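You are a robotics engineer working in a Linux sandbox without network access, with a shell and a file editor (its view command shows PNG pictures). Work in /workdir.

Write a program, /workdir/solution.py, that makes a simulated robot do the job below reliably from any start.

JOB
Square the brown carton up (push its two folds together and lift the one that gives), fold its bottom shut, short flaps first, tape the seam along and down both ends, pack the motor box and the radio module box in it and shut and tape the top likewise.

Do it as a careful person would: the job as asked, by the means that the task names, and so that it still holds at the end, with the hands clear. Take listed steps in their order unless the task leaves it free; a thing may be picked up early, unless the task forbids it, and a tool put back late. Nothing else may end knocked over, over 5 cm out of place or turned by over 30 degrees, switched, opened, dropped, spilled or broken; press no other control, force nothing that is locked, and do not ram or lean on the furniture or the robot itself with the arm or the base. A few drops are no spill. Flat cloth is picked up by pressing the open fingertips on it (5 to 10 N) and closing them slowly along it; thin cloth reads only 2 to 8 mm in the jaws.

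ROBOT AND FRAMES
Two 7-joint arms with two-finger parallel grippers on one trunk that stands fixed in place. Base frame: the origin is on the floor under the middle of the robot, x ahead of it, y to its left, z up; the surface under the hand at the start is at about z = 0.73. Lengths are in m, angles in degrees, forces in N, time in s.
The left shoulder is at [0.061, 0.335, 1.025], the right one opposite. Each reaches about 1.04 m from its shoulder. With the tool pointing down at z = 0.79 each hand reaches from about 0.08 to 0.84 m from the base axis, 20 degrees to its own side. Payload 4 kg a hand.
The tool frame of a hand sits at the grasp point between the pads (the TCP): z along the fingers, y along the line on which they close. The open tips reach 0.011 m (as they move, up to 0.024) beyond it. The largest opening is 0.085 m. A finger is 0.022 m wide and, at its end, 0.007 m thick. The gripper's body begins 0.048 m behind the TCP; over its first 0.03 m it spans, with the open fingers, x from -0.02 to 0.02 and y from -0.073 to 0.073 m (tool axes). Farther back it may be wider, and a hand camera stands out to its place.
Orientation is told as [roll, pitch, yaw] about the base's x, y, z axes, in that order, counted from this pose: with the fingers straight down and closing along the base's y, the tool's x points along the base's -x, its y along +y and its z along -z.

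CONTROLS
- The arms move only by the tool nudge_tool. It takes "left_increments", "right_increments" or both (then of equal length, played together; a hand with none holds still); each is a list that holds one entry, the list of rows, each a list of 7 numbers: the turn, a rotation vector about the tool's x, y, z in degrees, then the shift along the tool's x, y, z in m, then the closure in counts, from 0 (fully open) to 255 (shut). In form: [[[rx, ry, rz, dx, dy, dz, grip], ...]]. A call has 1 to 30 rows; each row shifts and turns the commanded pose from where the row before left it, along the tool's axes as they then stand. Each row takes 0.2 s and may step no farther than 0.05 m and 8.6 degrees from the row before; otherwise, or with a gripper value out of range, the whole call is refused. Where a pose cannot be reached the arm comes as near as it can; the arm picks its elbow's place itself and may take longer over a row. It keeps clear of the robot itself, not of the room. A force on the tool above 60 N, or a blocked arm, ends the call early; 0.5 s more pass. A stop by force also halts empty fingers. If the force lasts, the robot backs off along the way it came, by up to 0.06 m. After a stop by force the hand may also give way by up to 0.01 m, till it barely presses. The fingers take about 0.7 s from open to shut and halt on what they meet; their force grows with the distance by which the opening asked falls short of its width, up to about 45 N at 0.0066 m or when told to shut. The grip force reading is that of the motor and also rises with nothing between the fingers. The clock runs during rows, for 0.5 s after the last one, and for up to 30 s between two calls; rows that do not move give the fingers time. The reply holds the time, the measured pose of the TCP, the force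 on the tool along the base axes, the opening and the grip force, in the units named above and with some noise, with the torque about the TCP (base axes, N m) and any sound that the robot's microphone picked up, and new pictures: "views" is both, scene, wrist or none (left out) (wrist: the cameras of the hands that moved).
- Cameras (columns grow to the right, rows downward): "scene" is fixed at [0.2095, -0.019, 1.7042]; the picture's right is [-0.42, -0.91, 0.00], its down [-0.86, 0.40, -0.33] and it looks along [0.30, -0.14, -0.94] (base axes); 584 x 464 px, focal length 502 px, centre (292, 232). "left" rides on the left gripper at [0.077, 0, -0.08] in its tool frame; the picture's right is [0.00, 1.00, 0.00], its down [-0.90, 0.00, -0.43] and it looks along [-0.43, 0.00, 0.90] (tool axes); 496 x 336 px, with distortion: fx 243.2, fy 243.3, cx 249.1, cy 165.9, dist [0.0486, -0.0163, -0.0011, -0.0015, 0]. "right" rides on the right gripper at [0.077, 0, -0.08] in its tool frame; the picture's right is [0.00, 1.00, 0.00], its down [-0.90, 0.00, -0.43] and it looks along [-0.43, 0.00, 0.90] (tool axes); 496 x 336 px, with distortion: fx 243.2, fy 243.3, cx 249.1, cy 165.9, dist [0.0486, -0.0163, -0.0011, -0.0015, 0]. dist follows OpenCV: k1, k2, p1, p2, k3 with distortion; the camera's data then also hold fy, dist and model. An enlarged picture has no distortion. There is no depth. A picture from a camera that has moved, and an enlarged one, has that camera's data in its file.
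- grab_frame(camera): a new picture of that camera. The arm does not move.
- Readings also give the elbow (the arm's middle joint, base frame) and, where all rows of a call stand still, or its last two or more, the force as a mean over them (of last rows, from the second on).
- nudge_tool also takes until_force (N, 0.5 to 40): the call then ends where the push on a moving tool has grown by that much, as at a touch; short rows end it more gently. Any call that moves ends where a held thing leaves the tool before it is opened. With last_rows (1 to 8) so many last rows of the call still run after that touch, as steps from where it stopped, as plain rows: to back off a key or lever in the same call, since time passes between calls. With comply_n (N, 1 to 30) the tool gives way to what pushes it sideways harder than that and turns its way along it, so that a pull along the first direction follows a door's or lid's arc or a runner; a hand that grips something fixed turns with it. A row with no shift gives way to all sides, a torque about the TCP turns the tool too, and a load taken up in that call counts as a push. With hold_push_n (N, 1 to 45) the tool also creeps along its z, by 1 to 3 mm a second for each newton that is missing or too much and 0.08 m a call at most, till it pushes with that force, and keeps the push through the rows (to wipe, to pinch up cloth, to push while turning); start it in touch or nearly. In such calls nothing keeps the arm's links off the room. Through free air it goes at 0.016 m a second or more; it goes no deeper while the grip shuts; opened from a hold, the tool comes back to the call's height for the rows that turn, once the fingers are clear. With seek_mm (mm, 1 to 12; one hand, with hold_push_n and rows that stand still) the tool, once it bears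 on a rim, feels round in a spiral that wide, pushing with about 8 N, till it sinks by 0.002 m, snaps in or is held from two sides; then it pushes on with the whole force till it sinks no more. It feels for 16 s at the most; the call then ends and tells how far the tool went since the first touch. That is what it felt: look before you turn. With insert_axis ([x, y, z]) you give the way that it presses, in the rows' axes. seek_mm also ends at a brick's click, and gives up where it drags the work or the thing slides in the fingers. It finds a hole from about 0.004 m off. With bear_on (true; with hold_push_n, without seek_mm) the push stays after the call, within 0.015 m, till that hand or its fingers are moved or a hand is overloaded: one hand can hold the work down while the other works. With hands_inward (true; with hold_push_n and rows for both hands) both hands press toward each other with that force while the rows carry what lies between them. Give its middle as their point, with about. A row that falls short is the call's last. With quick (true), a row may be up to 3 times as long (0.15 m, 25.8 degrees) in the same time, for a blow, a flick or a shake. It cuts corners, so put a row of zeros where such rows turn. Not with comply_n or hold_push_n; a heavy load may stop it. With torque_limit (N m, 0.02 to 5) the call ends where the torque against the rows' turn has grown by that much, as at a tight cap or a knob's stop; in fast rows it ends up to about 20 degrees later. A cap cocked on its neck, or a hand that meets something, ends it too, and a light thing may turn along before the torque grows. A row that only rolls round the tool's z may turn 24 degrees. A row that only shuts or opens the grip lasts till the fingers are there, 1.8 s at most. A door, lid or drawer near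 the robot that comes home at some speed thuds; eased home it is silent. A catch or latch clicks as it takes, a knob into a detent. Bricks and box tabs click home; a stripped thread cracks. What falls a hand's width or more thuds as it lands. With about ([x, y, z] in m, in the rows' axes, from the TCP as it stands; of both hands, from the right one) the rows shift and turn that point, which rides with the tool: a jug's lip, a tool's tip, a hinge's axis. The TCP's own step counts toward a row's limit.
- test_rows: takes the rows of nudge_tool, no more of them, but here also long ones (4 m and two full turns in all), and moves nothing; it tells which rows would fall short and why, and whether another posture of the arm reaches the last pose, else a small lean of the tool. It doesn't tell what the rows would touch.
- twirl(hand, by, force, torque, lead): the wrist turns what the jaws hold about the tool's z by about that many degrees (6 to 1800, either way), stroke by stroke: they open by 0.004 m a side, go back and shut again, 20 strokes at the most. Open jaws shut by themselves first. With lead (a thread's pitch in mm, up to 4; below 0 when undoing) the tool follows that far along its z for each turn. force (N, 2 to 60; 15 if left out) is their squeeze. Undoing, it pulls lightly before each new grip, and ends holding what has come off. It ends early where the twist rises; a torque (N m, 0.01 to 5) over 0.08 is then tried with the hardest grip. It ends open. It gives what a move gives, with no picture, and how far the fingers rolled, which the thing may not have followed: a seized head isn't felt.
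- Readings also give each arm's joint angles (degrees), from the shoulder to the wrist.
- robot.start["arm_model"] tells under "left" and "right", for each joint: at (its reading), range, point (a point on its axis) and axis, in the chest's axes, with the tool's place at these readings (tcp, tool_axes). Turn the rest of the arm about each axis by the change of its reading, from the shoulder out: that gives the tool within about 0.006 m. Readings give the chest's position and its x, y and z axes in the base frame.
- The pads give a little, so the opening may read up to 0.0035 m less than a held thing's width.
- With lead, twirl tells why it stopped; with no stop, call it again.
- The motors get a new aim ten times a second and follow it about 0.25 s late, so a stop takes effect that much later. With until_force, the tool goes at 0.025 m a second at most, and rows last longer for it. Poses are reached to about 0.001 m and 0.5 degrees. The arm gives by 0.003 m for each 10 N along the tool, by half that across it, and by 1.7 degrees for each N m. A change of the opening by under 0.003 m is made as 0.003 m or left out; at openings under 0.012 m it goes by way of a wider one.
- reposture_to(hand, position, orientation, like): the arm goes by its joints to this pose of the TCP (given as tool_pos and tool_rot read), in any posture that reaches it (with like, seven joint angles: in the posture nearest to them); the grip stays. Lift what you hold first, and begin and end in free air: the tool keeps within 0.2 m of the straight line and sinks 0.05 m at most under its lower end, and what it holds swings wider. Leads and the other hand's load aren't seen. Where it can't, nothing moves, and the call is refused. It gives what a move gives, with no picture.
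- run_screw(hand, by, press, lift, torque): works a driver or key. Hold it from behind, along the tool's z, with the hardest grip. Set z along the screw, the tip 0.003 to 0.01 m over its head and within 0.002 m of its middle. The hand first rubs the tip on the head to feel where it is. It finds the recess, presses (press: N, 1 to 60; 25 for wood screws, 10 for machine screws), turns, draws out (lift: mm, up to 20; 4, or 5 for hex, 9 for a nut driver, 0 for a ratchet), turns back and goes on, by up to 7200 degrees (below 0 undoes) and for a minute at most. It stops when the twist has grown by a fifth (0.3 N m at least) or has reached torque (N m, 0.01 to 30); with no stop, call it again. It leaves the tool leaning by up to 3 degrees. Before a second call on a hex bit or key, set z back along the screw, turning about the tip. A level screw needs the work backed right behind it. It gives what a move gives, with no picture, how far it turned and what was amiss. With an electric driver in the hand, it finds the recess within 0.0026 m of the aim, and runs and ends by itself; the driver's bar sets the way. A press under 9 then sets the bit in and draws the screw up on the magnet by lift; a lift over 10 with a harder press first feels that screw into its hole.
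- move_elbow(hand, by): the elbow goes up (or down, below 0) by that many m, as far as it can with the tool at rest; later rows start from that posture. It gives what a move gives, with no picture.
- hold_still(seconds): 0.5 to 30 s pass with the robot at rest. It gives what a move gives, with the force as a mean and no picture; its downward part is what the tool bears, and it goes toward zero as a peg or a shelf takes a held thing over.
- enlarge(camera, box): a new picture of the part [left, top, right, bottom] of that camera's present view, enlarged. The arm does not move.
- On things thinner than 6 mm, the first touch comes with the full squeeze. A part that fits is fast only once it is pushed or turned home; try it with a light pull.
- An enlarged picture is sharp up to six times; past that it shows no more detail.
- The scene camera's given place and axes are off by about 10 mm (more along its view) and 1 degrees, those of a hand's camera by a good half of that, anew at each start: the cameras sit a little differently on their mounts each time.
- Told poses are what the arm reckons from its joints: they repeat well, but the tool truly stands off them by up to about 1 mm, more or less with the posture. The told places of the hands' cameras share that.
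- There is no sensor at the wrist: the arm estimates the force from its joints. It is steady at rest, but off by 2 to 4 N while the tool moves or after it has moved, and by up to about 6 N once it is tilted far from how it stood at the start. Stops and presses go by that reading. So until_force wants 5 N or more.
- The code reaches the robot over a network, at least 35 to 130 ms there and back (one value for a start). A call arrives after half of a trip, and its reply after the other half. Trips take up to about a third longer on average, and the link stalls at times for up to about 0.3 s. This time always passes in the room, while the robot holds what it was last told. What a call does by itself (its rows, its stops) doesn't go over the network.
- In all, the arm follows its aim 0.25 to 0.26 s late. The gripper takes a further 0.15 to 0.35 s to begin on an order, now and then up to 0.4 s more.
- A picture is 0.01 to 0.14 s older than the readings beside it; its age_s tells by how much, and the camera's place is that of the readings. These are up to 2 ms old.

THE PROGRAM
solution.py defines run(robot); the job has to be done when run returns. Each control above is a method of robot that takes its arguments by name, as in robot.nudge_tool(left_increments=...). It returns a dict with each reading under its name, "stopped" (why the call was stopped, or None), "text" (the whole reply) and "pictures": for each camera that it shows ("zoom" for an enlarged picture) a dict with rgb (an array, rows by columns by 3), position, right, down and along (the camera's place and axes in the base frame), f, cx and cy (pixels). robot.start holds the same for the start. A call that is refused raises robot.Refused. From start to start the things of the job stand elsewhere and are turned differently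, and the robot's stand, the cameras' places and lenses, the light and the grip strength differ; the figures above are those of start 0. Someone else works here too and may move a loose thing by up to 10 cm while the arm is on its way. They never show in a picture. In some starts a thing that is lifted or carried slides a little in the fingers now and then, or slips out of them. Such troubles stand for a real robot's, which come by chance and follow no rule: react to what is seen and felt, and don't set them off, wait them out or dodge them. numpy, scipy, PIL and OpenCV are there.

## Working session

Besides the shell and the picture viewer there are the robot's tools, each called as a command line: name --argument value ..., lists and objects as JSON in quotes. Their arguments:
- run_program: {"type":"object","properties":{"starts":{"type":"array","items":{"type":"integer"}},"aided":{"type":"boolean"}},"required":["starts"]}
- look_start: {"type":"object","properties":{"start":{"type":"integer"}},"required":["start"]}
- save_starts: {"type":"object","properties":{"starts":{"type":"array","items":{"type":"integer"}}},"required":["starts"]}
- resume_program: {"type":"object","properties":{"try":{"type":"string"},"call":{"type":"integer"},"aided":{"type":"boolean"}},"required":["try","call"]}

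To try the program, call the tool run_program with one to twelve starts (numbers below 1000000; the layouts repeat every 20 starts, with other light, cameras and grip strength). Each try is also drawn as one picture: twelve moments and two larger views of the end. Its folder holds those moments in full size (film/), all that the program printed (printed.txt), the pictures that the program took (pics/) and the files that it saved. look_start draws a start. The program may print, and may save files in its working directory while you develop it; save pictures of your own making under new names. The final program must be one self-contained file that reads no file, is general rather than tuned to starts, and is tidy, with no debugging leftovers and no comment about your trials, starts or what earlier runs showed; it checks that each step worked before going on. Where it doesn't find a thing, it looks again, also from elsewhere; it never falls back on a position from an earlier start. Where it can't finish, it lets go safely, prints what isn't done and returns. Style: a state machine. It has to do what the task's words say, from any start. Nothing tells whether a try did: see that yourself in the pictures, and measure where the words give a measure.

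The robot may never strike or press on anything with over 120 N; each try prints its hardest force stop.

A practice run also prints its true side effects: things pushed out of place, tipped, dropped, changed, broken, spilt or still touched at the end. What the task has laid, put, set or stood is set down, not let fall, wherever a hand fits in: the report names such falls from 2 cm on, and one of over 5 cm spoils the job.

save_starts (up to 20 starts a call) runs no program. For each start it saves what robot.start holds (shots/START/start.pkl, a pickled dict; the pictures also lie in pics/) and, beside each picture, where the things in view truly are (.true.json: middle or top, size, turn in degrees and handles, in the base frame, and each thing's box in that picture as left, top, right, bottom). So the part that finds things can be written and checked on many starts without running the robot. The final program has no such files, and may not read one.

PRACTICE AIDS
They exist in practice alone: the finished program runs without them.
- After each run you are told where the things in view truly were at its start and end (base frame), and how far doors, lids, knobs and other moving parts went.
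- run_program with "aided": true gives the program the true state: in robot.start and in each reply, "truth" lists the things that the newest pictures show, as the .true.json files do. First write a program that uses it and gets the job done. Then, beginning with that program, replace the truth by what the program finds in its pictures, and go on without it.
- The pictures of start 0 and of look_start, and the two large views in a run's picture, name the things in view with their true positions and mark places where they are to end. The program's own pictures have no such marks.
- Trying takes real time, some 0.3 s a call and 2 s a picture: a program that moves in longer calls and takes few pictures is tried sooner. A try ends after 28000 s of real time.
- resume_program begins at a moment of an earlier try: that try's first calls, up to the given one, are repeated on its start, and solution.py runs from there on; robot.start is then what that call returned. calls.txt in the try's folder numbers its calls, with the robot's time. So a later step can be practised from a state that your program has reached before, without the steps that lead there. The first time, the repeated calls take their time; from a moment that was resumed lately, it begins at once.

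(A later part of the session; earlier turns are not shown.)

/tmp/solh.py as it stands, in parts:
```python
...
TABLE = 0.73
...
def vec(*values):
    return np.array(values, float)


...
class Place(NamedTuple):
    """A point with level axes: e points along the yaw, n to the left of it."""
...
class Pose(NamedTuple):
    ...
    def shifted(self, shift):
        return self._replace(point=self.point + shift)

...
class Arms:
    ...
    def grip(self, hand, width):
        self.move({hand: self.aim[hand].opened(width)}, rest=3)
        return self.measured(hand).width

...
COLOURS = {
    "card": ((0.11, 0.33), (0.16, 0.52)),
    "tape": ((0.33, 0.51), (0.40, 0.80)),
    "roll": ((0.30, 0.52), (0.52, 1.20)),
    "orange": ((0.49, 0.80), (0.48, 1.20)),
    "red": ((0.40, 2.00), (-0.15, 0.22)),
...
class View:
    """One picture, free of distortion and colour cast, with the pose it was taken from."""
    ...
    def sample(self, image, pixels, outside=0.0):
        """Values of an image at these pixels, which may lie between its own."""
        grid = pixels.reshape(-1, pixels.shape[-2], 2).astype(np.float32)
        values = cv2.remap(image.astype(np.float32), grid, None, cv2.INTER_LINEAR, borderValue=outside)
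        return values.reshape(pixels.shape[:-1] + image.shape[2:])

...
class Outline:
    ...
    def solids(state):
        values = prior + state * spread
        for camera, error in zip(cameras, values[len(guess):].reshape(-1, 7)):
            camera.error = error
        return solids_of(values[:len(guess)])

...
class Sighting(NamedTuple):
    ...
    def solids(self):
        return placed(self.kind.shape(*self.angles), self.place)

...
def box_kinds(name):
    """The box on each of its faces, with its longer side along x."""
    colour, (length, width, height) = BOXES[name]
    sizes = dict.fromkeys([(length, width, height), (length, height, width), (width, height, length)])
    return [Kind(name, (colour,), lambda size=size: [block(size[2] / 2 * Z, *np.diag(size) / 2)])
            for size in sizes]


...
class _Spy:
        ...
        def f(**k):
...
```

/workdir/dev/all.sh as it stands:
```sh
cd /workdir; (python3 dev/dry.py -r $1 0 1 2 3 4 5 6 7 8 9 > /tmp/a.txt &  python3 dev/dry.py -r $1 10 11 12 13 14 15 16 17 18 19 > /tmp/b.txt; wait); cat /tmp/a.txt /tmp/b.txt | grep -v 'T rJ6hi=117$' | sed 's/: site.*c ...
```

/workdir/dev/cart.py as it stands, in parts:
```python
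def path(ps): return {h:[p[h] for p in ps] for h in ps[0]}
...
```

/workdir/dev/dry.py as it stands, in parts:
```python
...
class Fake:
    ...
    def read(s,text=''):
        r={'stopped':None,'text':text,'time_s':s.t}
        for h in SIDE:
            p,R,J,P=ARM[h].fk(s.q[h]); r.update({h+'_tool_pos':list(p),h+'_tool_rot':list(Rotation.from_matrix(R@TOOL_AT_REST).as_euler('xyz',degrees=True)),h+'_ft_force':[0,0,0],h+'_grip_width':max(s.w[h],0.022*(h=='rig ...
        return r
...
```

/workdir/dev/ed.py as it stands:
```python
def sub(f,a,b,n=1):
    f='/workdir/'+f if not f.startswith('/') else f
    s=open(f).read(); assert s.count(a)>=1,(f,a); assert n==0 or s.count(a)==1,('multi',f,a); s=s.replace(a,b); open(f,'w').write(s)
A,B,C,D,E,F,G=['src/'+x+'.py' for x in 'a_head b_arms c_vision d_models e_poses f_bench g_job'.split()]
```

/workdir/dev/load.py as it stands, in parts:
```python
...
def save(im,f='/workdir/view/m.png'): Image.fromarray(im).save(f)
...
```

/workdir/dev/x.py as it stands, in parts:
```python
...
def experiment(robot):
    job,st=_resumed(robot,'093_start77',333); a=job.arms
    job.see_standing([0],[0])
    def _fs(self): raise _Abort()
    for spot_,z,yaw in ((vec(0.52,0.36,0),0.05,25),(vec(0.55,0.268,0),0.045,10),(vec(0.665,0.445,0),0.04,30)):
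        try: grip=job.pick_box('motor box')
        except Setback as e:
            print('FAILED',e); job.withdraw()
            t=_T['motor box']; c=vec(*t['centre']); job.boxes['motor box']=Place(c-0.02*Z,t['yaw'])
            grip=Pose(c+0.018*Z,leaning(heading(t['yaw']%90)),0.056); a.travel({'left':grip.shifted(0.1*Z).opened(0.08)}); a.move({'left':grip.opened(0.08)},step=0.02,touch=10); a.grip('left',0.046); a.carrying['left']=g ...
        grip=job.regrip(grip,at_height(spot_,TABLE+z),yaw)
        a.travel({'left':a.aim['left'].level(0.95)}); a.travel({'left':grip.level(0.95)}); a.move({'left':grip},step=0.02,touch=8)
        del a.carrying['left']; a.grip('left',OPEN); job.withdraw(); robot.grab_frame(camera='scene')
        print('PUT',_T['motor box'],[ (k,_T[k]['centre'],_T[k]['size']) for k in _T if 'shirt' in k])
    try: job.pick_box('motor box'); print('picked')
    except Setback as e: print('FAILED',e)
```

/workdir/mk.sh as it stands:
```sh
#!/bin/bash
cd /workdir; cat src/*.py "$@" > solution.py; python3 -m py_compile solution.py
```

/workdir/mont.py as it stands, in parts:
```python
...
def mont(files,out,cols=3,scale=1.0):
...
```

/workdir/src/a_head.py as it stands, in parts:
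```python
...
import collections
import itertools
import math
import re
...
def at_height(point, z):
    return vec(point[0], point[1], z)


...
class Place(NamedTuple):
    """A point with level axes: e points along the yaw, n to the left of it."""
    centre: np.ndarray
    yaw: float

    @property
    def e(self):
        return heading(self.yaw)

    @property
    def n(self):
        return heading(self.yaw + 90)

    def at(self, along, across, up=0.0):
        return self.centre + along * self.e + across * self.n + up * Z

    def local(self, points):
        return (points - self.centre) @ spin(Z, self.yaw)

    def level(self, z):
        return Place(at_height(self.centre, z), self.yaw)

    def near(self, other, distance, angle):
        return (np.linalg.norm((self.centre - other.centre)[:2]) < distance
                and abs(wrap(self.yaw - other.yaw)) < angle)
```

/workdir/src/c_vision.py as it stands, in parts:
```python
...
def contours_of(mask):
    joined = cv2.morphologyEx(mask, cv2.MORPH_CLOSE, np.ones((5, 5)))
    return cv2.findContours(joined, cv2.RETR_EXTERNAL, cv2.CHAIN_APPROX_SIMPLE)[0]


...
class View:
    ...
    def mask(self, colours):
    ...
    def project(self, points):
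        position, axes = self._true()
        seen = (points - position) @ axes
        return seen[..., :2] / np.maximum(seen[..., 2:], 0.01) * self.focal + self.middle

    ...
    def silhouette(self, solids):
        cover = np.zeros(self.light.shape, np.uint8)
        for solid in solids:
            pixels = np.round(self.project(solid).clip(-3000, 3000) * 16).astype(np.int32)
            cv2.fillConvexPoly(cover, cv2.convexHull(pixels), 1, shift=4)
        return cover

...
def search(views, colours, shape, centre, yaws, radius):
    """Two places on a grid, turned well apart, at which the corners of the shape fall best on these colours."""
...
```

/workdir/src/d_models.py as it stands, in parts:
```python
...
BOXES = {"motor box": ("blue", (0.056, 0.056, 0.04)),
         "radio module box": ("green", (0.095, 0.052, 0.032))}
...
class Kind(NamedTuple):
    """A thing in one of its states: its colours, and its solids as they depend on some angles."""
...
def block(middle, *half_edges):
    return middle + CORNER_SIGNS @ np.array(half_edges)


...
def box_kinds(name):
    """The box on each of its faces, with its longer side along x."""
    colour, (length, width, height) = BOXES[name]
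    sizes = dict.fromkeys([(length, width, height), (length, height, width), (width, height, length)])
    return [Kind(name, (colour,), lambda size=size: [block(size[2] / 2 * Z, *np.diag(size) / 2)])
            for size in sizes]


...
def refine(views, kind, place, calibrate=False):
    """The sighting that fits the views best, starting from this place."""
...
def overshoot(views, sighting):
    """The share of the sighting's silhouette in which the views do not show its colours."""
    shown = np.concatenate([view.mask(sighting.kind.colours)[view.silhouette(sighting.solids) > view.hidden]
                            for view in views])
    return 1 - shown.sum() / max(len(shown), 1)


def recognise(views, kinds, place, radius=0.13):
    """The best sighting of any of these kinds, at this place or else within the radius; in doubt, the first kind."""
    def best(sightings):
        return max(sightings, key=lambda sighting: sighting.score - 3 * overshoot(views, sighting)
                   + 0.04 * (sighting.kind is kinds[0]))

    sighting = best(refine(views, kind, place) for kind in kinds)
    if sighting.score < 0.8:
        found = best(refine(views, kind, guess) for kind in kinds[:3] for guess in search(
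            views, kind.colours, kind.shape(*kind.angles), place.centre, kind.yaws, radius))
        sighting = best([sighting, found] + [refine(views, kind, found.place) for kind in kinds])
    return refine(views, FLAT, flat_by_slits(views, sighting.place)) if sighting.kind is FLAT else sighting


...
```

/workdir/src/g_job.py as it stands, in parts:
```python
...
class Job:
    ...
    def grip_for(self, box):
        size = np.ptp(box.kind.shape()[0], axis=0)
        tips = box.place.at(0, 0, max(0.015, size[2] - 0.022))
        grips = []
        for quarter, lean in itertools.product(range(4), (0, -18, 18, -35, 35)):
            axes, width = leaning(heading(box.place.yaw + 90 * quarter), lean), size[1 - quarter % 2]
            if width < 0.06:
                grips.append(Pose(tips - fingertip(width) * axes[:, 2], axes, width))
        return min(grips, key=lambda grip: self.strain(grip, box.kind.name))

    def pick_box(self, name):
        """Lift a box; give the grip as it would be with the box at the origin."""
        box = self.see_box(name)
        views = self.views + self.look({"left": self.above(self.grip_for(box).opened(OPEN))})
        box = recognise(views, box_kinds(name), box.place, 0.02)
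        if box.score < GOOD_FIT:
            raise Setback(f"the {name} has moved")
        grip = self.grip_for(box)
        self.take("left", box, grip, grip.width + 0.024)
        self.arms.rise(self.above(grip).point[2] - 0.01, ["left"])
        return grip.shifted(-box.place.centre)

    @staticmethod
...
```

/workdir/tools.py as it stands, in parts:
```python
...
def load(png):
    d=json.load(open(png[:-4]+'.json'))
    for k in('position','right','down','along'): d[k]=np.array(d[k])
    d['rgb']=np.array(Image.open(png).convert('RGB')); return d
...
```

resume_program --try "093_start77" --call 333 --aided true

```text
start 77: the program ran to its end; ended at 790 s after 141 calls; force stops 0; side effects: none; picture: runs/097_start77/film.png
truly, at the start (base frame, m): brown carton middle [0.472, -0.1, 0.732], turned -104.0 degrees; motor box middle [0.602, 0.108, 0.75], turned 134.0 degrees; brown carton inside top [0.431, -0.09, 0.803], turned -104.0 degrees; radio module box middle [0.651, -0.065, 0.746], turned 104.0 degrees; brown carton back top flap middle [0.519, -0.256, 0.741], turned to 0.0 degrees (shut 90.0, open 0.0); brown carton back wall middle [0.438, -0.236, 0.741], turned to 178.0 degrees (shut 90.0, open 0.0); brown carton back bottom flap middle [0.356, -0.215, 0.741], turned to 0.0 degrees (shut 90.0, open 0.0); brown carton right bottom flap middle [0.353, -0.246, 0.734], turned to -0.0 degrees (shut 90.0, open 0.0); brown carton front top flap middle [0.553, -0.12, 0.732], turned to 0.0 degrees (shut 90.0, open 0.0); folded orange t-shirt middle [0.49, 0.368, 0.761], turned -89.0 degrees; brown carton left top flap middle [0.556, -0.09, 0.738], turned to 0.0 degrees (shut 90.0, open 0.0); brown carton left wall middle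 [0.479, -0.071, 0.738], turned to 2.0 degrees (shut 90.0, open 0.0); folded orange t-shirt middle [0.493, 0.372, 0.74], turned -91.0 degrees; brown carton front bottom flap middle [0.39, -0.08, 0.732], turned to 0.0 degrees (shut 90.0, open 0.0); red tape gun middle [0.583, -0.444, 0.759], turned 10.0 degrees; brown carton left bottom flap middle [0.401, -0.051, 0.738], turned to 0.0 degrees (shut 90.0, open 0.0)
truly, at the end (base frame, m): brown carton middle [0.462, 0.039, 0.78], turned 14.0 degrees; motor box middle [0.664, 0.444, 0.79], turned -148.0 degrees; radio module box middle [0.671, 0.457, 0.746], turned -180.0 degrees; folded orange t-shirt middle [0.491, 0.367, 0.761], turned -89.0 degrees; folded orange t-shirt middle [0.493, 0.371, 0.74], turned -91.0 degrees; brown carton back top flap middle [0.499, -0.099, 0.864], turned to 0.9 degrees (shut 90.0, open 0.0); red tape gun middle [0.585, -0.441, 0.759], turned 10.0 degrees; brown carton left top flap middle [0.382, -0.055, 0.86], turned to 0.0 degrees (shut 90.0, open 0.0); brown carton back wall middle [0.5, -0.099, 0.78], turned to 91.5 degrees (shut 90.0, open 0.0); brown carton left wall middle [0.382, -0.055, 0.78], turned to 88.5 degrees (shut 90.0, open 0.0); brown carton right top flap middle [0.579, -0.005, 0.86], turned to 0.2 degrees (shut 90.0, open 0.0)
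truly, parts that move: brown carton back top flap turns from 90 (shut) to 0 (open) degrees: 0 at the start, 0 to 0.9 on the way, 0.9 at the end; brown carton back wall turns from 90 (shut) to 0 (open) degrees: 178 at the start, 91.5 to 178 on the way, 91.5 at the end; brown carton back bottom flap turns from 90 (shut) to 0 (open) degrees: 0 at the start, 0 to 90 on the way, 90 at the end; brown carton right bottom flap turns from 90 (shut) to 0 (open) degrees: -0 at the start, -0 to 89.8 on the way, 89.8 at the end; brown carton front top flap turns from 90 (shut) to 0 (open) degrees: 0 at the start, 0 to 0.8 on the way, 0.8 at the end; brown carton left top flap turns from 90 (shut) to 0 (open) degrees: 0 at the start, 0 to 0 on the way, 0 at the end; brown carton left wall turns from 90 (shut) to 0 (open) degrees: 2 at the start, 2 to 88.5 on the way, 88.5 at the end; brown carton front bottom flap turns from 90 (shut) to 0 (open) degrees: 0 at the start, 0 to 90.2 on the way, 90.2 at the end
```

```bash
cd /workdir && cut -c1-260 runs/097_start77/log.txt
```

```text
   [336] saw upright carton [ 0.482 -0.029] 13.9 [91.  2.  1.  2. -0.] q=0.94 moved 0 err [1.3 0.9] -0.1 BBF90 BTF1 BW92 FBF90 FTF1 LBF90 LTF0 LW88 RBF90 RTF0 RW88 (0.2s)
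   [342] saw motor box [0.67  0.338] -0.0 [] q=1.00 moved 2 err [-0.7  1.5] -0.0  (0.1s)
   [346] saw motor box [0.67  0.337] 0.2 [] q=0.99 moved 1 err [-0.7  0.1] 0.2  (0.1s)
      [348] confirm motor box 73/73
      [351] confirm motor box 121/121
PUT {'name': 'motor box', 'centre': [0.52, 0.36, 0.791], 'size': [0.056, 0.056, 0.04], 'yaw': -155.0, 'tilt': 0, 'foot_top_z': [0.771, 0.811]} [('folded orange t-shirt', [0.493, 0.372, 0.74], [0.215, 0.244, 0.021])]
   [364] saw motor box [0.67  0.338] -0.0 [] q=0.00 moved 0 err [150.3 -21.5] -25.0  (0.2s)
   [381] saw motor box [0.548 0.304] -64.6 [] q=0.43 moved 95 err [ 27.7 -55.5] 0.4  (0.3s)
   [387] saw motor box [0.521 0.399] -65.4 [] q=0.49 moved 98 err [ 1.1 39. ] -0.4  (0.3s)
   [393] saw motor box [0.535 0.321] -8.7 [] q=0.38 moved 79 err [ 14.7 -39.1] -33.7  (0.3s)
FAILED the motor box was not recognised
PUT {'name': 'motor box', 'centre': [0.552, 0.213, 0.758], 'size': [0.056, 0.056, 0.04], 'yaw': 168.0, 'tilt': 90, 'foot_top_z': [0.73, 0.786]} [('folded orange t-shirt', [0.493, 0.371, 0.74], [0.215, 0.244, 0.021])]
   [411] saw motor box [0.52 0.36] -155.0 [] q=0.00 moved 0 err [-32. 147.] 37.0  (0.2s)
   [424] saw motor box [0.553 0.214] -10.2 [] q=0.98 moved 11 err [0.9 0.7] 1.8  (0.1s)
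   [427] saw motor box [0.553 0.213] -11.8 [] q=1.00 moved 0 err [0.9 0.4] 0.2  (0.1s)
      [429] confirm motor box 41/41
      [432] confirm motor box 102/102
PUT {'name': 'motor box', 'centre': [0.664, 0.444, 0.79], 'size': [0.056, 0.056, 0.04], 'yaw': -148.0, 'tilt': 90, 'foot_top_z': [0.762, 0.818]} [('folded orange t-shirt', [0.493, 0.371, 0.74], [0.215, 0.244, 0.021])]
   [445] saw motor box [0.553 0.214] -10.2 [] q=0.00 moved 0 err [-111.1 -230.3] -42.2  (0.2s)
   [461] saw motor box [0.676 0.409] -44.0 [] q=0.36 moved 86 err [ 11.6 -35. ] 14.0  (0.3s)
   [468] saw motor box [0.667 0.48 ] -50.9 [] q=0.39 moved 71 err [ 3.3 35.8] 7.1  (0.4s)
   [474] saw motor box [0.68  0.413] -43.2 [] q=0.34 moved 68 err [ 15.6 -31.2] 14.8  (0.3s)
FAILED the motor box was not recognised
```

```bash
cd /workdir && python3 - <<'E'
exec(open('/workdir/dev/ed.py').read())
sub(D,'''    """The box on each of its faces, with its longer side along x."""
    colour, (length, width, height) = BOXES[name]
    sizes = dict.fromkeys([(length, width, height), (length, height, width), (width, height, length)])
    return [Kind(name, (colour,), lambda size=size: [block(size[2] / 2 * Z, *np.diag(size) / 2)])
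            for size in sizes]
''','''    """The box on each of its faces, with its longer side along x: on the table, or some millimetres above it."""
    def shape(size, raised=None):
        foot = 0 if raised is None else max(raised, 8) / 1000
        return [block((foot + size[2] / 2) * Z, *np.diag(size) / 2)]

    colour, (length, width, height) = BOXES[name]
    sizes = dict.fromkeys([(length, width, height), (length, height, width), (width, height, length)])
    return [Kind(name, (colour,), functools.partial(shape, size), raised) for size in sizes for raised in ((), (33,))]
''')
sub(G,'''        size = np.ptp(box.kind.shape()[0], axis=0)
        tips = box.place.at(0, 0, max(0.015, size[2] - 0.022))
''','''        size = np.ptp(box.kind.shape(*box.angles)[0], axis=0)
        tips = box.foot + max(0.015, size[2] - 0.022) * Z
''')
sub(G,'''        return grip.shifted(-box.place.centre)
''','''        return grip.shifted(-box.foot)
''')
sub(D,'''    @property
    def shear(self):
''','''    @property
    def foot(self):
        return at_height(self.place.centre, np.vstack(self.solids)[:, 2].min())

    @property
    def shear(self):
''')
sub(A,'import itertools\n','import functools\nimport itertools\n')
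E
sed -n 1,30p src/a_head.py; grep -n "^def fit" -A75 src/c_vision.py
```

```text
"""Erect a carton, tape its bottom, pack two boxes in it and tape its top.

The job is a state machine (class Job). Each state looks at what it will handle, acts,
checks the outcome and names the next state. Things are located by fitting simple solids to
their outlines in the pictures of the hand cameras. Lengths are in m, angles in degrees.
"""
import collections
import functools
import itertools
import math
import re
from enum import Enum
from typing import Callable, NamedTuple

import cv2
import numpy as np
from scipy.optimize import least_squares
from scipy.spatial.transform import Rotation

X, Y, Z = np.eye(3)
SIDE = {"left": 1, "right": -1}
TABLE = 0.73


class Setback(Exception):
    """A step went wrong in a way that another try may mend."""


# ------------------------------------------------------------------------------- geometry

185:def fit(views, colours, solids_of, guess, spread, calibrate=False):
186-    """Fit solids_of(values) to the views; give the values and the share of the outline that fits.
187-
188-    With calibrate, the errors of the views' cameras are fitted along with the values.
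189-    """
190-    cameras = list(dict.fromkeys(view.camera for view in views)) if calibrate else []
191-    masks = [view.mask(colours) for view in views]
192-    prior = np.concatenate([guess] + [np.zeros(7)] * len(cameras))
193-    spread = np.concatenate([spread] + [CAMERA_SPREAD] * len(cameras))
194-    state = (np.concatenate([guess] + [camera.error for camera in cameras]) - prior) / spread
195-
196-    def solids(state):
197-        values = prior + state * spread
198-        for camera, error in zip(cameras, values[len(guess):].reshape(-1, 7)):
199-            camera.error = error
200-        return solids_of(values[:len(guess)])
201-
202-    def misses(state):
203-        now = solids(state)
204-        return np.concatenate([outline.misses(now) for outline in outlines])
205-
206-    def costs(state):
207-        scaled = misses(state) * 5 / reach
208-        return np.concatenate([reach / 12 * np.sign(scaled) * np.sqrt(np.log1p(scaled ** 2)), state])
209-
210-    for reach in (14, 10, 6, 4, 3):
211-        outlines = [Outline(view, solids(state)) for view in views]
212-        expected = sum(len(outline.pixels) for outline in outlines)
213-        for outline, mask in zip(outlines, masks):
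214-            outline.snap(mask, reach)
215-        state = least_squares(costs, state, max_nfev=10).x
216-    good = np.sum(np.abs(misses(state)) < 1.6)
217-    return (prior + state * spread)[:len(guess)], good / max(expected, 25)
218-
219-
```

```bash
cd /workdir && ./mk.sh dev/hook.py && cp solution.py /tmp/solh.py && ./mk.sh && cat > dev/t_raised.py <<'E'
import pickle,sys,glob,re,numpy as np
sys.path.insert(0,'/tmp')
from solh import *
import solh
rec=solh._recognise
def cams(d,n):
    ns=sorted(int(f.split('_')[-1][:-4]) for f in glob.glob(d+'/job_*.pkl'))
    for k in [x for x in ns if 0<x<n][::-1]:
        try: return pickle.load(open(f'{d}/job_{k}.pkl','rb'))['cameras']
        except Exception: pass
c=cams('/workdir/runs/093_start77',340); vs={N:p for N,_,p in pickle.load(open('/workdir/runs/097_start77/views.pkl','rb'))}
for ns,p,true in (((381,387,393),[(0.52,0.39),(0.548,0.304),(0.521,0.399)],(0.52,0.36,41)),((461,468,474),[(0.67,0.49),(0.676,0.409),(0.667,0.48)],(0.664,0.444,32))):
    for n,q in zip(ns,p):
        s=rec([View(vs[n],c['left'])],box_kinds('motor box'),Place(vec(*q,TABLE),0)); print(n,s.place.centre[:2],round(s.place.yaw),s.angles,np.ptp(s.solids[0][:,2]).round(3),round(s.score,2),true)
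tot=0; bad=[]
for d in sorted(sum((glob.glob(f'/workdir/runs/{r}_start*') for r in sys.argv[1:]),[])):
    vs={N:p for N,_,p in pickle.load(open(d+'/views.pkl','rb'))}; last=None
    for m in re.finditer(r'\[(\d+)\] saw (motor box|radio module box) \[\s*(\S+)\s+(\S+?)\s*\] (\S+) \[\] q=(\S+) moved \d+ err \[\s*(\S+)\s+(\S+?)\s*\]',open(d+'/log.txt').read()):
        n=int(m[1]); c=cams(d,n)
        if float(m[6])<0.5 or not c: last=None; continue
        place=Place(vec(float(m[3]),float(m[4]),TABLE),float(m[5])); two=last and n-last<=6
        views=[View(vs[k],c['left']) for k in ([last,n] if two else [n])]
        s=rec(views,box_kinds(m[2]),place,0.02 if two else 0.13); tot+=1; last=None if two else n
        if len(s.angles): print(d[14:],n,m[2],len(views),'was q',m[6],'now',round(s.score,2),s.angles.round(),'shift',(1000*(s.place.centre-place.centre))[:2].round())
print(tot)
E
python3 dev/t_raised.py 084 087 089 093
```

```text
381 [0.548 0.304] -65 [] 0.04 0.43 (0.52, 0.36, 41)
387 [0.522 0.399] -62 [] 0.04 0.48 (0.52, 0.36, 41)
393 [0.534 0.322] -11 [] 0.056 0.33 (0.52, 0.36, 41)
461 [0.669 0.438] -61 [31.407] 0.04 0.77 (0.664, 0.444, 32)
468 [0.667 0.479] -52 [] 0.04 0.46 (0.664, 0.444, 32)
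474 [0.67  0.437] -58 [30.353] 0.04 0.78 (0.664, 0.444, 32)
298
```

```bash
cd /workdir && cat > /tmp/r2.py <<'E'
exec(open('/workdir/dev/t_raised.py').read().split("for ns,p,true")[0])
from PIL import Image
ims=[]
for n,true in ((381,(0.52,0.36,25)),(387,(0.52,0.36,25)),(468,(0.664,0.444,32))):
    v=View(vs[n],c['left']); print(v.position,v.axes[:,2])
    for k in box_kinds('motor box'):
        for g in search([v],k.colours,k.shape(*k.angles),vec(true[0],true[1]+0.03,TABLE),k.yaws,0.13):
            s=refine([v],k,g); print(n,k.angles,g.centre[:2],g.yaw,'->',s.place.centre[:2],round(s.place.yaw),s.angles,round(s.score,2),round(overshoot([v],s),2))
    k=box_kinds('motor box')[1 if n<400 else 3]; s=refine([v],k._replace(angles=(41 if n<400 else 32,)),Place(vec(true[0],true[1],TABLE),true[2])); print('  true',s.place,s.angles,s.score)
    im=(v.rgb/v.rgb.max()*300).clip(0,255).astype(np.uint8).copy()
    for cc in contours_of(v.mask(('blue',))): cv2.drawContours(im,[cc],-1,(0,255,0),1)
    for cc in contours_of(v.silhouette(s.solids)): cv2.drawContours(im,[cc],-1,(255,0,0),1)
    u,w=v.project(s.solids[0]).mean(axis=0).astype(int); ims.append(cv2.resize(im[max(w-60,0):max(w-60,0)+120,u-60:u+60],None,fx=4,fy=4))
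Image.fromarray(np.hstack(ims)).save('/workdir/view/m.png')
E
python3 /tmp/r2.py; grep -n "^def search" -A32 src/c_vision.py; grep -n "^COLOURS" -A14 src/c_vision.py
```

```text
[0.459 0.531 1.007] [ 0.319 -0.613 -0.723]
381 () [0.543 0.314] -65 -> [0.548 0.304] -65 [] 0.43 0.23
381 () [0.543 0.314] 25 -> [0.548 0.304] 25 [] 0.43 0.23
381 (33,) [0.528 0.336] 20 -> [0.534 0.329] 24 [36.937] 0.51 0.32
381 (33,) [0.528 0.336] -70 -> [0.534 0.329] -66 [36.937] 0.51 0.32
381 () [0.535 0.321] 25 -> [0.533 0.333] 25 [] 0.4 0.27
381 () [0.535 0.314] -10 -> [0.535 0.316] -11 [] 0.3 0.22
381 (33,) [0.528 0.344] 20 -> [0.533 0.334] 25 [33.663] 0.43 0.35
381 (33,) [0.528 0.344] 55 -> [0.523 0.342] 57 [31.253] 0.24 0.37
  true Place(centre=array([0.519, 0.362, 0.73 ]), yaw=np.float64(25.48871294885001)) [39.965] 0.4444444444444444
[0.488 0.168 1.009] [ 0.275  0.627 -0.729]
387 () [0.528 0.398] -70 -> [0.521 0.4  ] -66 [] 0.44 0.17
387 () [0.528 0.398] 20 -> [0.521 0.4  ] 24 [] 0.44 0.17
387 (33,) [0.52  0.375] -65 -> [0.522 0.37 ] -64 [32.427] 0.46 0.28
387 (33,) [0.52  0.375] 25 -> [0.522 0.37 ] 26 [32.427] 0.46 0.28
387 () [0.528 0.39 ] 20 -> [0.525 0.392] 25 [] 0.47 0.17
387 () [0.52 0.39] -70 -> [0.513 0.398] -66 [] 0.4 0.26
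387 (33,) [0.52  0.367] 25 -> [0.518 0.368] 23 [34.056] 0.31 0.32
387 (33,) [0.52  0.367] -50 -> [0.516 0.371] -54 [31.652] 0.35 0.32
  true Place(centre=array([0.521, 0.365, 0.73 ]), yaw=np.float64(25.38761846182934)) [37.154] 0.4528301886792453
[0.643 0.263 1.009] [ 0.156  0.669 -0.727]
468 () [0.664 0.482] -85 -> [0.659 0.477] -84 [] 0.24 0.06
468 () [0.664 0.482] -50 -> [0.667 0.479] -51 [] 0.48 0.02
468 (33,) [0.664 0.451] -55 -> [0.662 0.452] -59 [27.967] 0.46 0.14
468 (33,) [0.664 0.451] 35 -> [0.662 0.452] 31 [27.967] 0.46 0.14
468 () [0.656 0.466] -75 -> [0.658 0.462] -68 [] 0.43 0.09
468 () [0.664 0.474] 5 -> [0.659 0.466] 8 [] 0.3 0.06
468 (33,) [0.664 0.443] 35 -> [0.664 0.447] 32 [28.665] 0.85 0.05
468 (33,) [0.672 0.451] -60 -> [0.663 0.455] -57 [35.159] 0.38 0.19
  true Place(centre=array([0.664, 0.447, 0.73 ]), yaw=np.float64(31.96159522281695)) [28.528] 0.8269230769230769
168:def search(views, colours, shape, centre, yaws, radius):
169-    """Two places on a grid, turned well apart, at which the corners of the shape fall best on these colours."""
170-    corners = np.vstack([solid + 0.2 * (solid.mean(axis=0) - solid) for solid in shape])
171-    steps = np.linspace(-radius, radius, 2 * math.ceil(radius / 0.008) + 1)
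172-    centres = centre + np.array([(x, y, 0) for x in steps for y in steps])
173-    gaps = [cv2.distanceTransform(1 - view.mask(colours), cv2.DIST_L2, 3).clip(0, 15) for view in views]
174-    tallies = [np.dstack([gap, np.ones_like(gap)]) * (1 - view.hidden[..., None]) for view, gap in zip(views, gaps)]
175-    ranked = []
176-    for yaw in yaws:
177-        points = centres[:, None] + corners @ spin(Z, yaw).T
178-        gap, count = sum(view.sample(tally, view.project(points)) for view, tally in zip(views, tallies)).T
179-        costs = ((gap + 0.4) / (count + 0.1)).mean(axis=0)
180-        ranked.append((costs.min(), yaw, costs.argmin()))
181-    places = [Place(centres[index], yaw) for _, yaw, index in sorted(ranked)]
182-    return places[0], next(place for place in places if abs(wrap(place.yaw - places[0].yaw, 180)) > 30)
183-
184-
185-def fit(views, colours, solids_of, guess, spread, calibrate=False):
186-    """Fit solids_of(values) to the views; give the values and the share of the outline that fits.
187-
188-    With calibrate, the errors of the views' cameras are fitted along with the values.
189-    """
190-    cameras = list(dict.fromkeys(view.camera for view in views)) if calibrate else []
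191-    masks = [view.mask(colours) for view in views]
192-    prior = np.concatenate([guess] + [np.zeros(7)] * len(cameras))
193-    spread = np.concatenate([spread] + [CAMERA_SPREAD] * len(cameras))
194-    state = (np.concatenate([guess] + [camera.error for camera in cameras]) - prior) / spread
195-
196-    def solids(state):
197-        values = prior + state * spread
198-        for camera, error in zip(cameras, values[len(guess):].reshape(-1, 7)):
199-            camera.error = error
200-        return solids_of(values[:len(guess)])
4:COLOURS = {
5-    "card": ((0.11, 0.33), (0.16, 0.52)),
6-    "tape": ((0.33, 0.51), (0.40, 0.80)),
7-    "roll": ((0.30, 0.52), (0.52, 1.20)),
8-    "orange": ((0.49, 0.80), (0.48, 1.20)),
9-    "red": ((0.40, 2.00), (-0.15, 0.22)),
10-    "green": ((-0.80, -0.07), (-0.04, 0.40)),
11-    "blue": ((-0.90, -0.04), (-1.20, -0.14)),
12-}
13-LABELLED = ("green", "blue")  # labels and glare leave gaps in patches of these colours
14-# Spread of a camera's error: shift (3), turn (3) and the pixels by which dark things look wider.
15-CAMERA_SPREAD = vec(0.005, 0.005, 0.006, 0.6, 0.6, 0.6, 0.3)
16-GOOD_FIT, POOR_FIT = 0.6, 0.3
17-
18-
```

View /workdir/view/m.png

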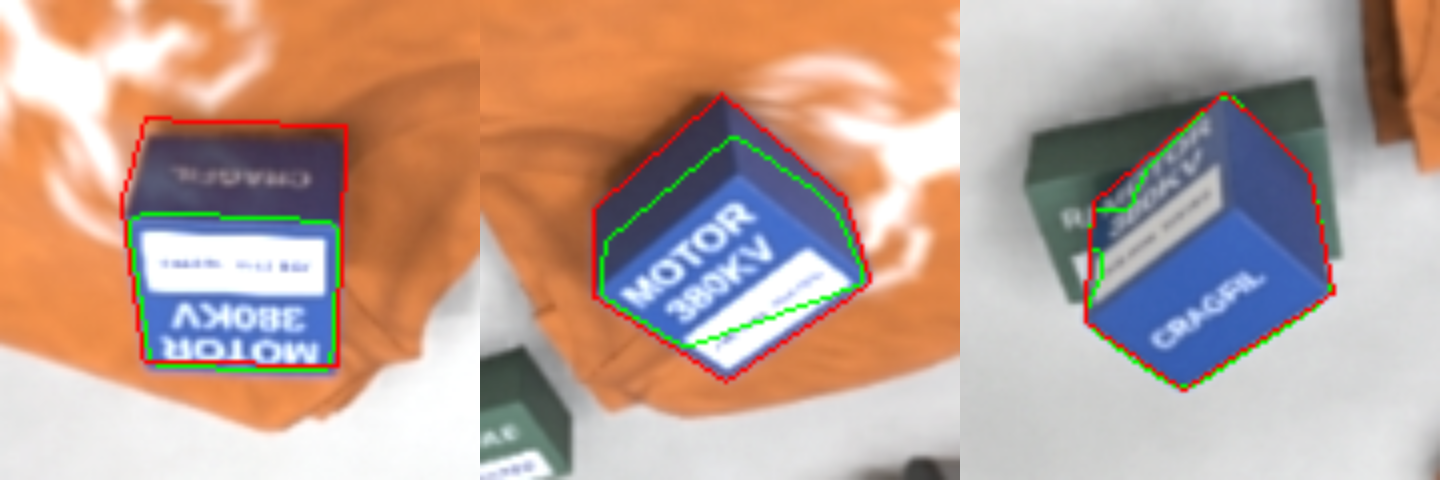

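```bash
cd /workdir && cat > /tmp/r3.py <<'E'
exec(open('/workdir/dev/t_raised.py').read().split("for ns,p,true")[0])
v=View(vs[381],c['left']); P=Place(vec(0.519,0.362,TABLE),25.5)
for z in (0.043,0.047,0.052,0.06,0.07,0.078):
    px=v.project(np.array([P.at(x,0.028,z) for x in (-0.02,0.02)])); print(z,v.sample(v.chroma,px[None]).round(2).tolist(),v.sample(v.light,px[None]).round(2))
cases=((381,(0.52,0.39)),(387,(0.548,0.304)),(393,(0.521,0.399)),(461,(0.67,0.49)),(468,(0.676,0.409)),(474,(0.667,0.48)))
nom=[]
for d in sorted(sum((glob.glob(f'/workdir/runs/{r}_start*') for r in ('084','087','089','093')),[])):
    w={N:p for N,_,p in pickle.load(open(d+'/views.pkl','rb'))}
    for m in re.finditer(r'\[(\d+)\] saw (motor box) \[\s*(\S+)\s+(\S+?)\s*\] (\S+) \[\] q=(\S+) moved \d+ err \[\s*(\S+)\s+(\S+?)\s*\]',open(d+'/log.txt').read()):
        n=int(m[1]); cc=cams(d,n)
        if float(m[6])>0.5 and cc: nom.append((View(w[n],cc['left']),Place(vec(float(m[3])-float(m[7])/1000,float(m[4])-float(m[8])/1000,TABLE),float(m[5]))))
for hi in (-0.04,0.1,0.2,0.3):
    solh.COLOURS['blue']=((-0.9,hi),(-1.2,-0.14)); print('hi',hi)
    for n,q in cases:
        s=rec([View(vs[n],c['left'])],box_kinds('motor box'),Place(vec(*q,TABLE),0)); print('  ',n,s.place.centre[:2],round(s.place.yaw),s.angles.round(),np.ptp(s.solids[0][:,2]).round(3),round(s.score,2))
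    r=[]
    for view,p in nom:
        s=refine([view],box_kinds('motor box')[0],p); r.append((s.score,1000*np.linalg.norm(s.place.centre-p.centre),view.mask(('blue',)).sum()))
    print('  nominal q,err,area',np.percentile(r,[0,5,50,95,100],axis=0).T.round(2).tolist())
E
python3 /tmp/r3.py
```

```text
0.043 [[[0.5400000214576721, 0.5], [0.5400000214576721, 0.4300000071525574]]] [[0.49 0.32]]
0.047 [[[0.4399999976158142, 0.14000000059604645], [0.4099999964237213, -0.03999999910593033]]] [[0.42 0.31]]
0.052 [[[0.23999999463558197, -0.28999999165534973], [0.23000000417232513, -0.3700000047683716]]] [[0.36 0.33]]
0.06 [[[0.09000000357627869, -0.28999999165534973], [0.18000000715255737, -0.38999998569488525]]] [[0.42 0.35]]
0.07 [[[-0.029999999329447746, -0.25], [0.12999999523162842, -0.3700000047683716]]] [[0.49 0.39]]
0.078 [[[0.019999999552965164, -0.33000001311302185], [0.11999999731779099, -0.44999998807907104]]] [[0.44 0.38]]
hi -0.04
   381 [0.548 0.304] -65 [] 0.04 0.43
   387 [0.522 0.399] -62 [] 0.04 0.48
   393 [0.534 0.322] -11 [] 0.056 0.33
   461 [0.669 0.438] -61 [31.] 0.04 0.77
   468 [0.667 0.479] -52 [] 0.04 0.46
   474 [0.67  0.437] -58 [30.] 0.04 0.78
  nominal q,err,area [[0.54, 0.74, 1.0, 1.0, 1.0], [0.15, 0.35, 1.14, 2.41, 3.64], [2200.0, 2766.6, 3473.0, 5952.85, 7230.0]]
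hi 0.1
   381 [0.532 0.317] -92 [] 0.04 0.43
   387 [0.529 0.38 ] 26 [] 0.056 0.59
   393 [0.536 0.328] 20 [] 0.056 0.6
   461 [0.669 0.438] -61 [32.] 0.04 0.66
   468 [0.667 0.479] -52 [] 0.04 0.46
   474 [0.67  0.437] -57 [30.] 0.04 0.69
  nominal q,err,area [[0.46, 0.75, 1.0, 1.0, 1.0], [0.15, 0.36, 1.13, 2.32, 3.96], [2347.0, 2780.4, 3497.0, 6008.0, 7717.0]]
hi 0.2
   381 [0.518 0.362] 23 [36.] 0.056 0.8
   387 [0.522 0.366] -62 [34.] 0.04 0.91
   393 [0.522 0.357] -65 [38.] 0.04 0.98
   461 [0.669 0.438] -61 [32.] 0.04 0.66
   468 [0.667 0.479] -52 [] 0.04 0.46
   474 [0.67  0.437] -57 [30.] 0.04 0.69
  nominal q,err,area [[0.46, 0.75, 1.0, 1.0, 1.0], [0.15, 0.36, 1.13, 2.32, 3.96], [2347.0, 2780.4, 3497.0, 6008.0, 7717.0]]
hi 0.3
   381 [0.518 0.364] 24 [37.] 0.056 0.84
   387 [0.521 0.366] -64 [34.] 0.04 0.96
   393 [0.521 0.357] -65 [38.] 0.04 1.0
   461 [0.669 0.438] -61 [32.] 0.04 0.66
   468 [0.667 0.479] -52 [] 0.04 0.46
   474 [0.67  0.437] -57 [30.] 0.04 0.69
  nominal q,err,area [[0.46, 0.75, 1.0, 1.0, 1.0], [0.15, 0.36, 1.13, 2.32, 3.96], [2347.0, 2780.4, 3497.0, 6008.0, 7717.0]]
```

```bash
cd /workdir && python3 - <<'E'
exec(open('/workdir/dev/ed.py').read())
sub(C,'"blue": ((-0.90, -0.04),','"blue": ((-0.90, 0.30),')
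sub(D,'for kind in kinds[:3] for guess','for kind in kinds[:4] for guess')
s=open('dev/x.py').read()
s=s.replace("(vec(0.55,0.268,0),0.045,10),(vec(0.665,0.445,0),0.04,30))","(vec(0.665,0.445,0),0.04,30),(vec(0.585,0.33,0),0.045,20),(vec(0.46,0.275,0),0.045,-30),(vec(0.61,0.40,0),0.045,40),(vec(0.67,0.41,0),0.045,0))")
open('dev/x.py','w').write(s)
E
./mk.sh dev/hook.py dev/x.py
```

```text
(no output)
```

resume_program --try "093_start77" --call 333 --aided true

```text
start 77: the program ran to its end; ended at 872 s after 188 calls; force stops 0; side effects: mended motor is still touched; picture: runs/098_start77/film.png
truly, at the start (base frame, m): brown carton middle [0.472, -0.1, 0.732], turned -104.0 degrees; motor box middle [0.602, 0.108, 0.75], turned 134.0 degrees; brown carton inside top [0.431, -0.09, 0.803], turned -104.0 degrees; radio module box middle [0.651, -0.065, 0.746], turned 104.0 degrees; brown carton back top flap middle [0.519, -0.256, 0.741], turned to 0.0 degrees (shut 90.0, open 0.0); brown carton back wall middle [0.438, -0.236, 0.741], turned to 178.0 degrees (shut 90.0, open 0.0); brown carton back bottom flap middle [0.356, -0.215, 0.741], turned to 0.0 degrees (shut 90.0, open 0.0); brown carton right bottom flap middle [0.353, -0.246, 0.734], turned to -0.0 degrees (shut 90.0, open 0.0); brown carton front top flap middle [0.553, -0.12, 0.732], turned to 0.0 degrees (shut 90.0, open 0.0); folded orange t-shirt middle [0.49, 0.368, 0.761], turned -89.0 degrees; brown carton left top flap middle [0.556, -0.09, 0.738], turned to 0.0 degrees (shut 90.0, open 0.0); brown carton left wall middle [0.479, -0.071, 0.738], turned to 2.0 degrees (shut 90.0, open 0.0); folded orange t-shirt middle [0.493, 0.372, 0.74], turned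 -91.0 degrees; brown carton front bottom flap middle [0.39, -0.08, 0.732], turned to 0.0 degrees (shut 90.0, open 0.0); red tape gun middle [0.583, -0.444, 0.759], turned 10.0 degrees; brown carton left bottom flap middle [0.401, -0.051, 0.738], turned to 0.0 degrees (shut 90.0, open 0.0)
truly, at the end (base frame, m): brown carton middle [0.462, 0.039, 0.78], turned 14.0 degrees; motor box middle [0.67, 0.41, 0.848], turned 93.0 degrees; radio module box middle [0.674, 0.459, 0.746], turned 179.0 degrees; folded orange t-shirt middle [0.49, 0.367, 0.761], turned -89.0 degrees; folded orange t-shirt middle [0.493, 0.371, 0.74], turned -91.0 degrees; brown carton back top flap middle [0.499, -0.099, 0.864], turned to 0.9 degrees (shut 90.0, open 0.0); red tape gun middle [0.585, -0.441, 0.759], turned 10.0 degrees; brown carton left top flap middle [0.382, -0.055, 0.86], turned to 0.0 degrees (shut 90.0, open 0.0); brown carton back wall middle [0.5, -0.099, 0.78], turned to 91.5 degrees (shut 90.0, open 0.0); brown carton right top flap middle [0.579, -0.005, 0.86], turned to 0.2 degrees (shut 90.0, open 0.0); brown carton front top flap middle [0.462, 0.039, 0.864], turned to 0.8 degrees (shut 90.0, open 0.0); brown carton left wall middle [0.382, -0.055, 0.78], turned to 88.5 degrees (shut 90.0, open 0.0)
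truly, parts that move: brown carton back top flap turns from 90 (shut) to 0 (open) degrees: 0 at the start, 0 to 0.9 on the way, 0.9 at the end; brown carton back wall turns from 90 (shut) to 0 (open) degrees: 178 at the start, 91.5 to 178 on the way, 91.5 at the end; brown carton back bottom flap turns from 90 (shut) to 0 (open) degrees: 0 at the start, 0 to 90 on the way, 90 at the end; brown carton right bottom flap turns from 90 (shut) to 0 (open) degrees: -0 at the start, -0 to 89.8 on the way, 89.8 at the end; brown carton front top flap turns from 90 (shut) to 0 (open) degrees: 0 at the start, 0 to 0.8 on the way, 0.8 at the end; brown carton left top flap turns from 90 (shut) to 0 (open) degrees: 0 at the start, 0 to 0 on the way, 0 at the end; brown carton left wall turns from 90 (shut) to 0 (open) degrees: 2 at the start, 2 to 88.5 on the way, 88.5 at the end; brown carton front bottom flap turns from 90 (shut) to 0 (open) degrees: 0 at the start, 0 to 90.2 on the way, 90.2 at the end
```

```bash
cd /workdir && grep -v "confirm" runs/098_start77/log.txt | sed "s/'name': 'motor box', //; s/'size': \[0.056, 0.056, 0.04\], //; s/\[('folded.*//" | cut -c1-170
```

```text
   [336] saw upright carton [ 0.482 -0.029] 13.9 [91.  2.  1.  2. -0.] q=0.94 moved 0 err [1.3 0.9] -0.1 BBF90 BTF1 BW92 FBF90 FTF1 LBF90 LTF0 LW88 RBF90 RTF0 RW88 (0.2s)
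   [342] saw motor box [0.67  0.338] -0.2 [] q=1.00 moved 2 err [-0.6  1.1] -0.2  (0.2s)
   [346] saw motor box [0.67  0.337] 0.4 [] q=1.00 moved 1 err [-0.7  0.2] 0.4  (0.2s)
PUT {'centre': [0.52, 0.359, 0.791], 'yaw': -155.0, 'tilt': 0, 'foot_top_z': [0.771, 0.811]} 
   [364] saw motor box [0.519 0.362] -65.3 [38.] q=0.93 moved 153 err [-0.8  2.9] -0.3 BTF1 BW92 FBF90 FTF1 LTF0 LW88 RTF0 RW88 (0.5s)
   [370] saw motor box [0.522 0.358] -65.3 [38.] q=1.00 moved 5 err [ 1.6 -1.2] -0.3 BTF1 BW92 FBF90 FTF1 LTF0 LW88 RTF0 RW88 (0.1s)
   [375] saw motor box [0.52 0.36] -65.4 [41.] q=0.97 moved 3 err [0.1 1.1] -0.4 BTF1 BW92 FBF90 FTF1 LTF0 LW88 RTF0 RW88 (0.2s)
PUT {'centre': [0.664, 0.444, 0.782], 'yaw': -60.0, 'tilt': 0, 'foot_top_z': [0.762, 0.802]} 
   [394] saw motor box [0.665 0.446] -59.2 [30.] q=0.98 moved 168 err [0.8 2.3] 0.8 BTF1 BW92 FBF90 FTF1 LTF0 LW88 RTF0 RW88 (0.6s)
   [401] saw motor box [0.665 0.443] -59.8 [30.] q=0.82 moved 3 err [ 1.1 -0.8] 0.2 BTF1 BW92 FBF90 FTF1 LTF0 LW88 RTF0 RW88 (0.1s)
   [404] saw motor box [0.664 0.444] -59.9 [32.] q=0.89 moved 1 err [ 0.3 -0.4] 0.1 BTF1 BW92 LTF0 LW88 RTF0 (0.2s)
PUT {'centre': [0.586, 0.329, 0.791], 'yaw': -70.0, 'tilt': 0, 'foot_top_z': [0.771, 0.811]} 
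   [421] saw motor box [0.579 0.342] 19.7 [] q=1.00 moved 133 err [-6.8 13.4] -0.3  (0.6s)
   [426] saw motor box [0.587 0.327] 20.2 [37.] q=0.96 moved 17 err [ 1.4 -2. ] 0.2 BTF1 BW92 FTF1 LTF0 LW88 RTF0 RW88 (0.1s)
   [429] saw motor box [0.585 0.328] 19.8 [40.] q=0.94 moved 3 err [-0.7 -0.5] -0.2 BTF1 BW92 FBF90 FTF1 LTF0 LW88 RTF0 RW88 (0.2s)
PUT {'centre': [0.461, 0.273, 0.791], 'yaw': -119.0, 'tilt': 1, 'foot_top_z': [0.771, 0.812]} 
   [446] saw motor box [0.461 0.274] -29.2 [39.] q=1.00 moved 137 err [-0.1  1.3] -0.2 BTF1 BW92 FBF90 FTF1 LTF0 LW88 RTF0 RW88 (0.5s)
   [451] saw motor box [0.463 0.27 ] -29.4 [36.] q=0.83 moved 5 err [ 1.9 -2.9] -0.4 BTF1 BW92 FBF90 FTF1 LTF0 LW88 RTF0 RW88 (0.1s)
   [455] saw motor box [0.461 0.273] -29.0 [39.] q=0.86 moved 4 err [-0.4  0. ] 0.0 BTF1 BW92 FBF90 FTF1 LTF0 LW88 RTF0 RW88 (0.2s)
PUT {'centre': [0.654, 0.369, 0.758], 'yaw': 111.0, 'tilt': 90, 'foot_top_z': [0.73, 0.786]} 
   [474] saw motor box [0.654 0.371] -67.8 [] q=0.90 moved 216 err [0.4 1.7] 1.2  (0.4s)
   [481] saw motor box [0.655 0.369] -68.2 [] q=1.00 moved 1 err [0.9 0.3] 0.8  (0.1s)
   [487] saw motor box [0.654 0.37 ] -68.3 [] q=0.86 moved 1 err [0.1 0.6] 0.7  (0.2s)
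PUT {'centre': [0.67, 0.41, 0.758], 'yaw': -94.0, 'tilt': 90, 'foot_top_z': [0.73, 0.786]} 
   [505] saw motor box [0.67  0.412] -0.4 [] q=0.96 moved 45 err [0.2 1.8] 3.6  (0.6s)
   [512] saw motor box [0.67  0.411] 0.6 [] q=0.65 moved 1 err [0.5 1.1] 4.6  (0.6s)
   [514] saw motor box [0.671 0.41 ] 0.3 [] q=0.69 moved 1 err [0.7 0.4] 4.3  (0.9s)
picked
```

```bash
cd /workdir && ./mk.sh && grep -n "TAPE_LEG" src/e_poses.py src/a_head.py src/d_models.py | head -3; ls -t view/*leaf* 2>/dev/null | head; ls runs/*/pics/*zoom*.png 2>/dev/null | head -20; ls *.md notes* 2>/dev/null
```

```text
runs/002_start7/pics/001_zoom.png
runs/002_start7/pics/002_zoom.png
runs/002_start7/pics/003_zoom.png
runs/002_start7/pics/004_zoom.png
runs/002_start7/pics/005_zoom.png
runs/002_start7/pics/006_zoom.png
runs/002_start7/pics/007_zoom.png
runs/003_start7/pics/003_zoom.png
runs/003_start7/pics/005_zoom.png
runs/003_start7/pics/008_zoom.png
runs/003_start7/pics/010_zoom.png
runs/003_start7/pics/012_zoom.png
runs/003_start7/pics/014_zoom.png
runs/004_start3/pics/001_zoom.png
runs/004_start3/pics/006_zoom.png
runs/004_start3/pics/008_zoom.png
runs/004_start3/pics/010_zoom.png
runs/004_start3/pics/012_zoom.png
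runs/004_start3/pics/014_zoom.png
runs/007_start0/pics/013_zoom.png
```

```bash
cd /workdir && grep -n "TAPE_LEG.*=" src/*.py | head -2; python3 - <<'E'
import sys,glob; sys.path.insert(0,'/workdir'); from mont import mont
mont(sorted(glob.glob('/workdir/runs/002_start7/pics/00[1-4]_zoom.png')),'/workdir/view/m.png',2,0.85)
E
```

```text
src/f_bench.py:9:TAPE_LEG = 0.045
src/g_job.py:500:        swing((0.125, PASSING_HEIGHT - top.centre[2], FAR_SLOPE), (0.124, -TAPE_LEG, FAR_SLOPE), step=0.02)
```

View /workdir/view/m.png

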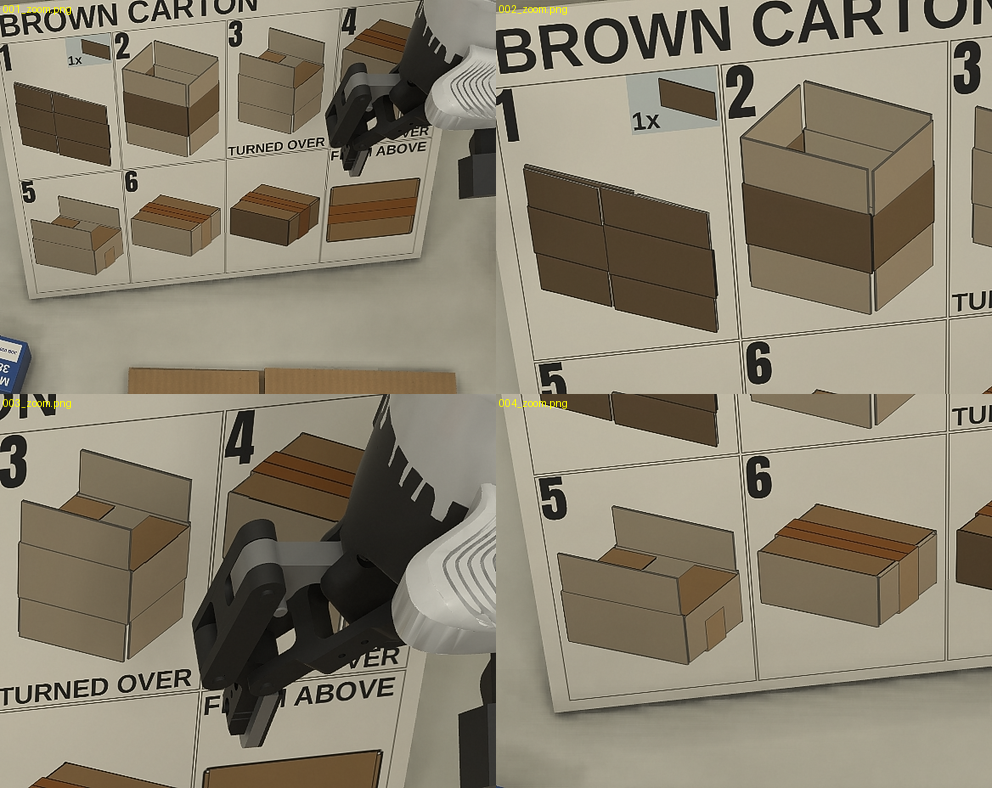

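```bash
cd /workdir && bash dev/all.sh 1 2>&1 | grep -v "rcarton=-14\|rJ6hi=117$" | cut -c1-160 | tail -15; ./mk.sh; grep -c "DEV HOOK" solution.py; awk 'length>120' solution.py | wc -l; python3 -m pyflakes solution.py 2>&1 | head; python3 -c "import solution" && cp -r src bak/src_099
```

```text
     U.tape:421/pick_gun:467/take:162/T rwall=59
== 11
     check_tape:547/<genexpr>:547 unseen=2
== 12
== 13
== 14
== 15
== 16
== 17
== 18
     check_tape:547/<genexpr>:547 unseen=2
     U.tape:421/pick_gun:474/guide_gun:456 rleaf/cloth=3
     U.put_gun_back:427/return_gun:532/guide_gun:456 rleaf/cloth=3
     U.check_tape:547/<genexpr>:547 unseen=2
== 19
0
0
python3.13: No module named pyflakes
```

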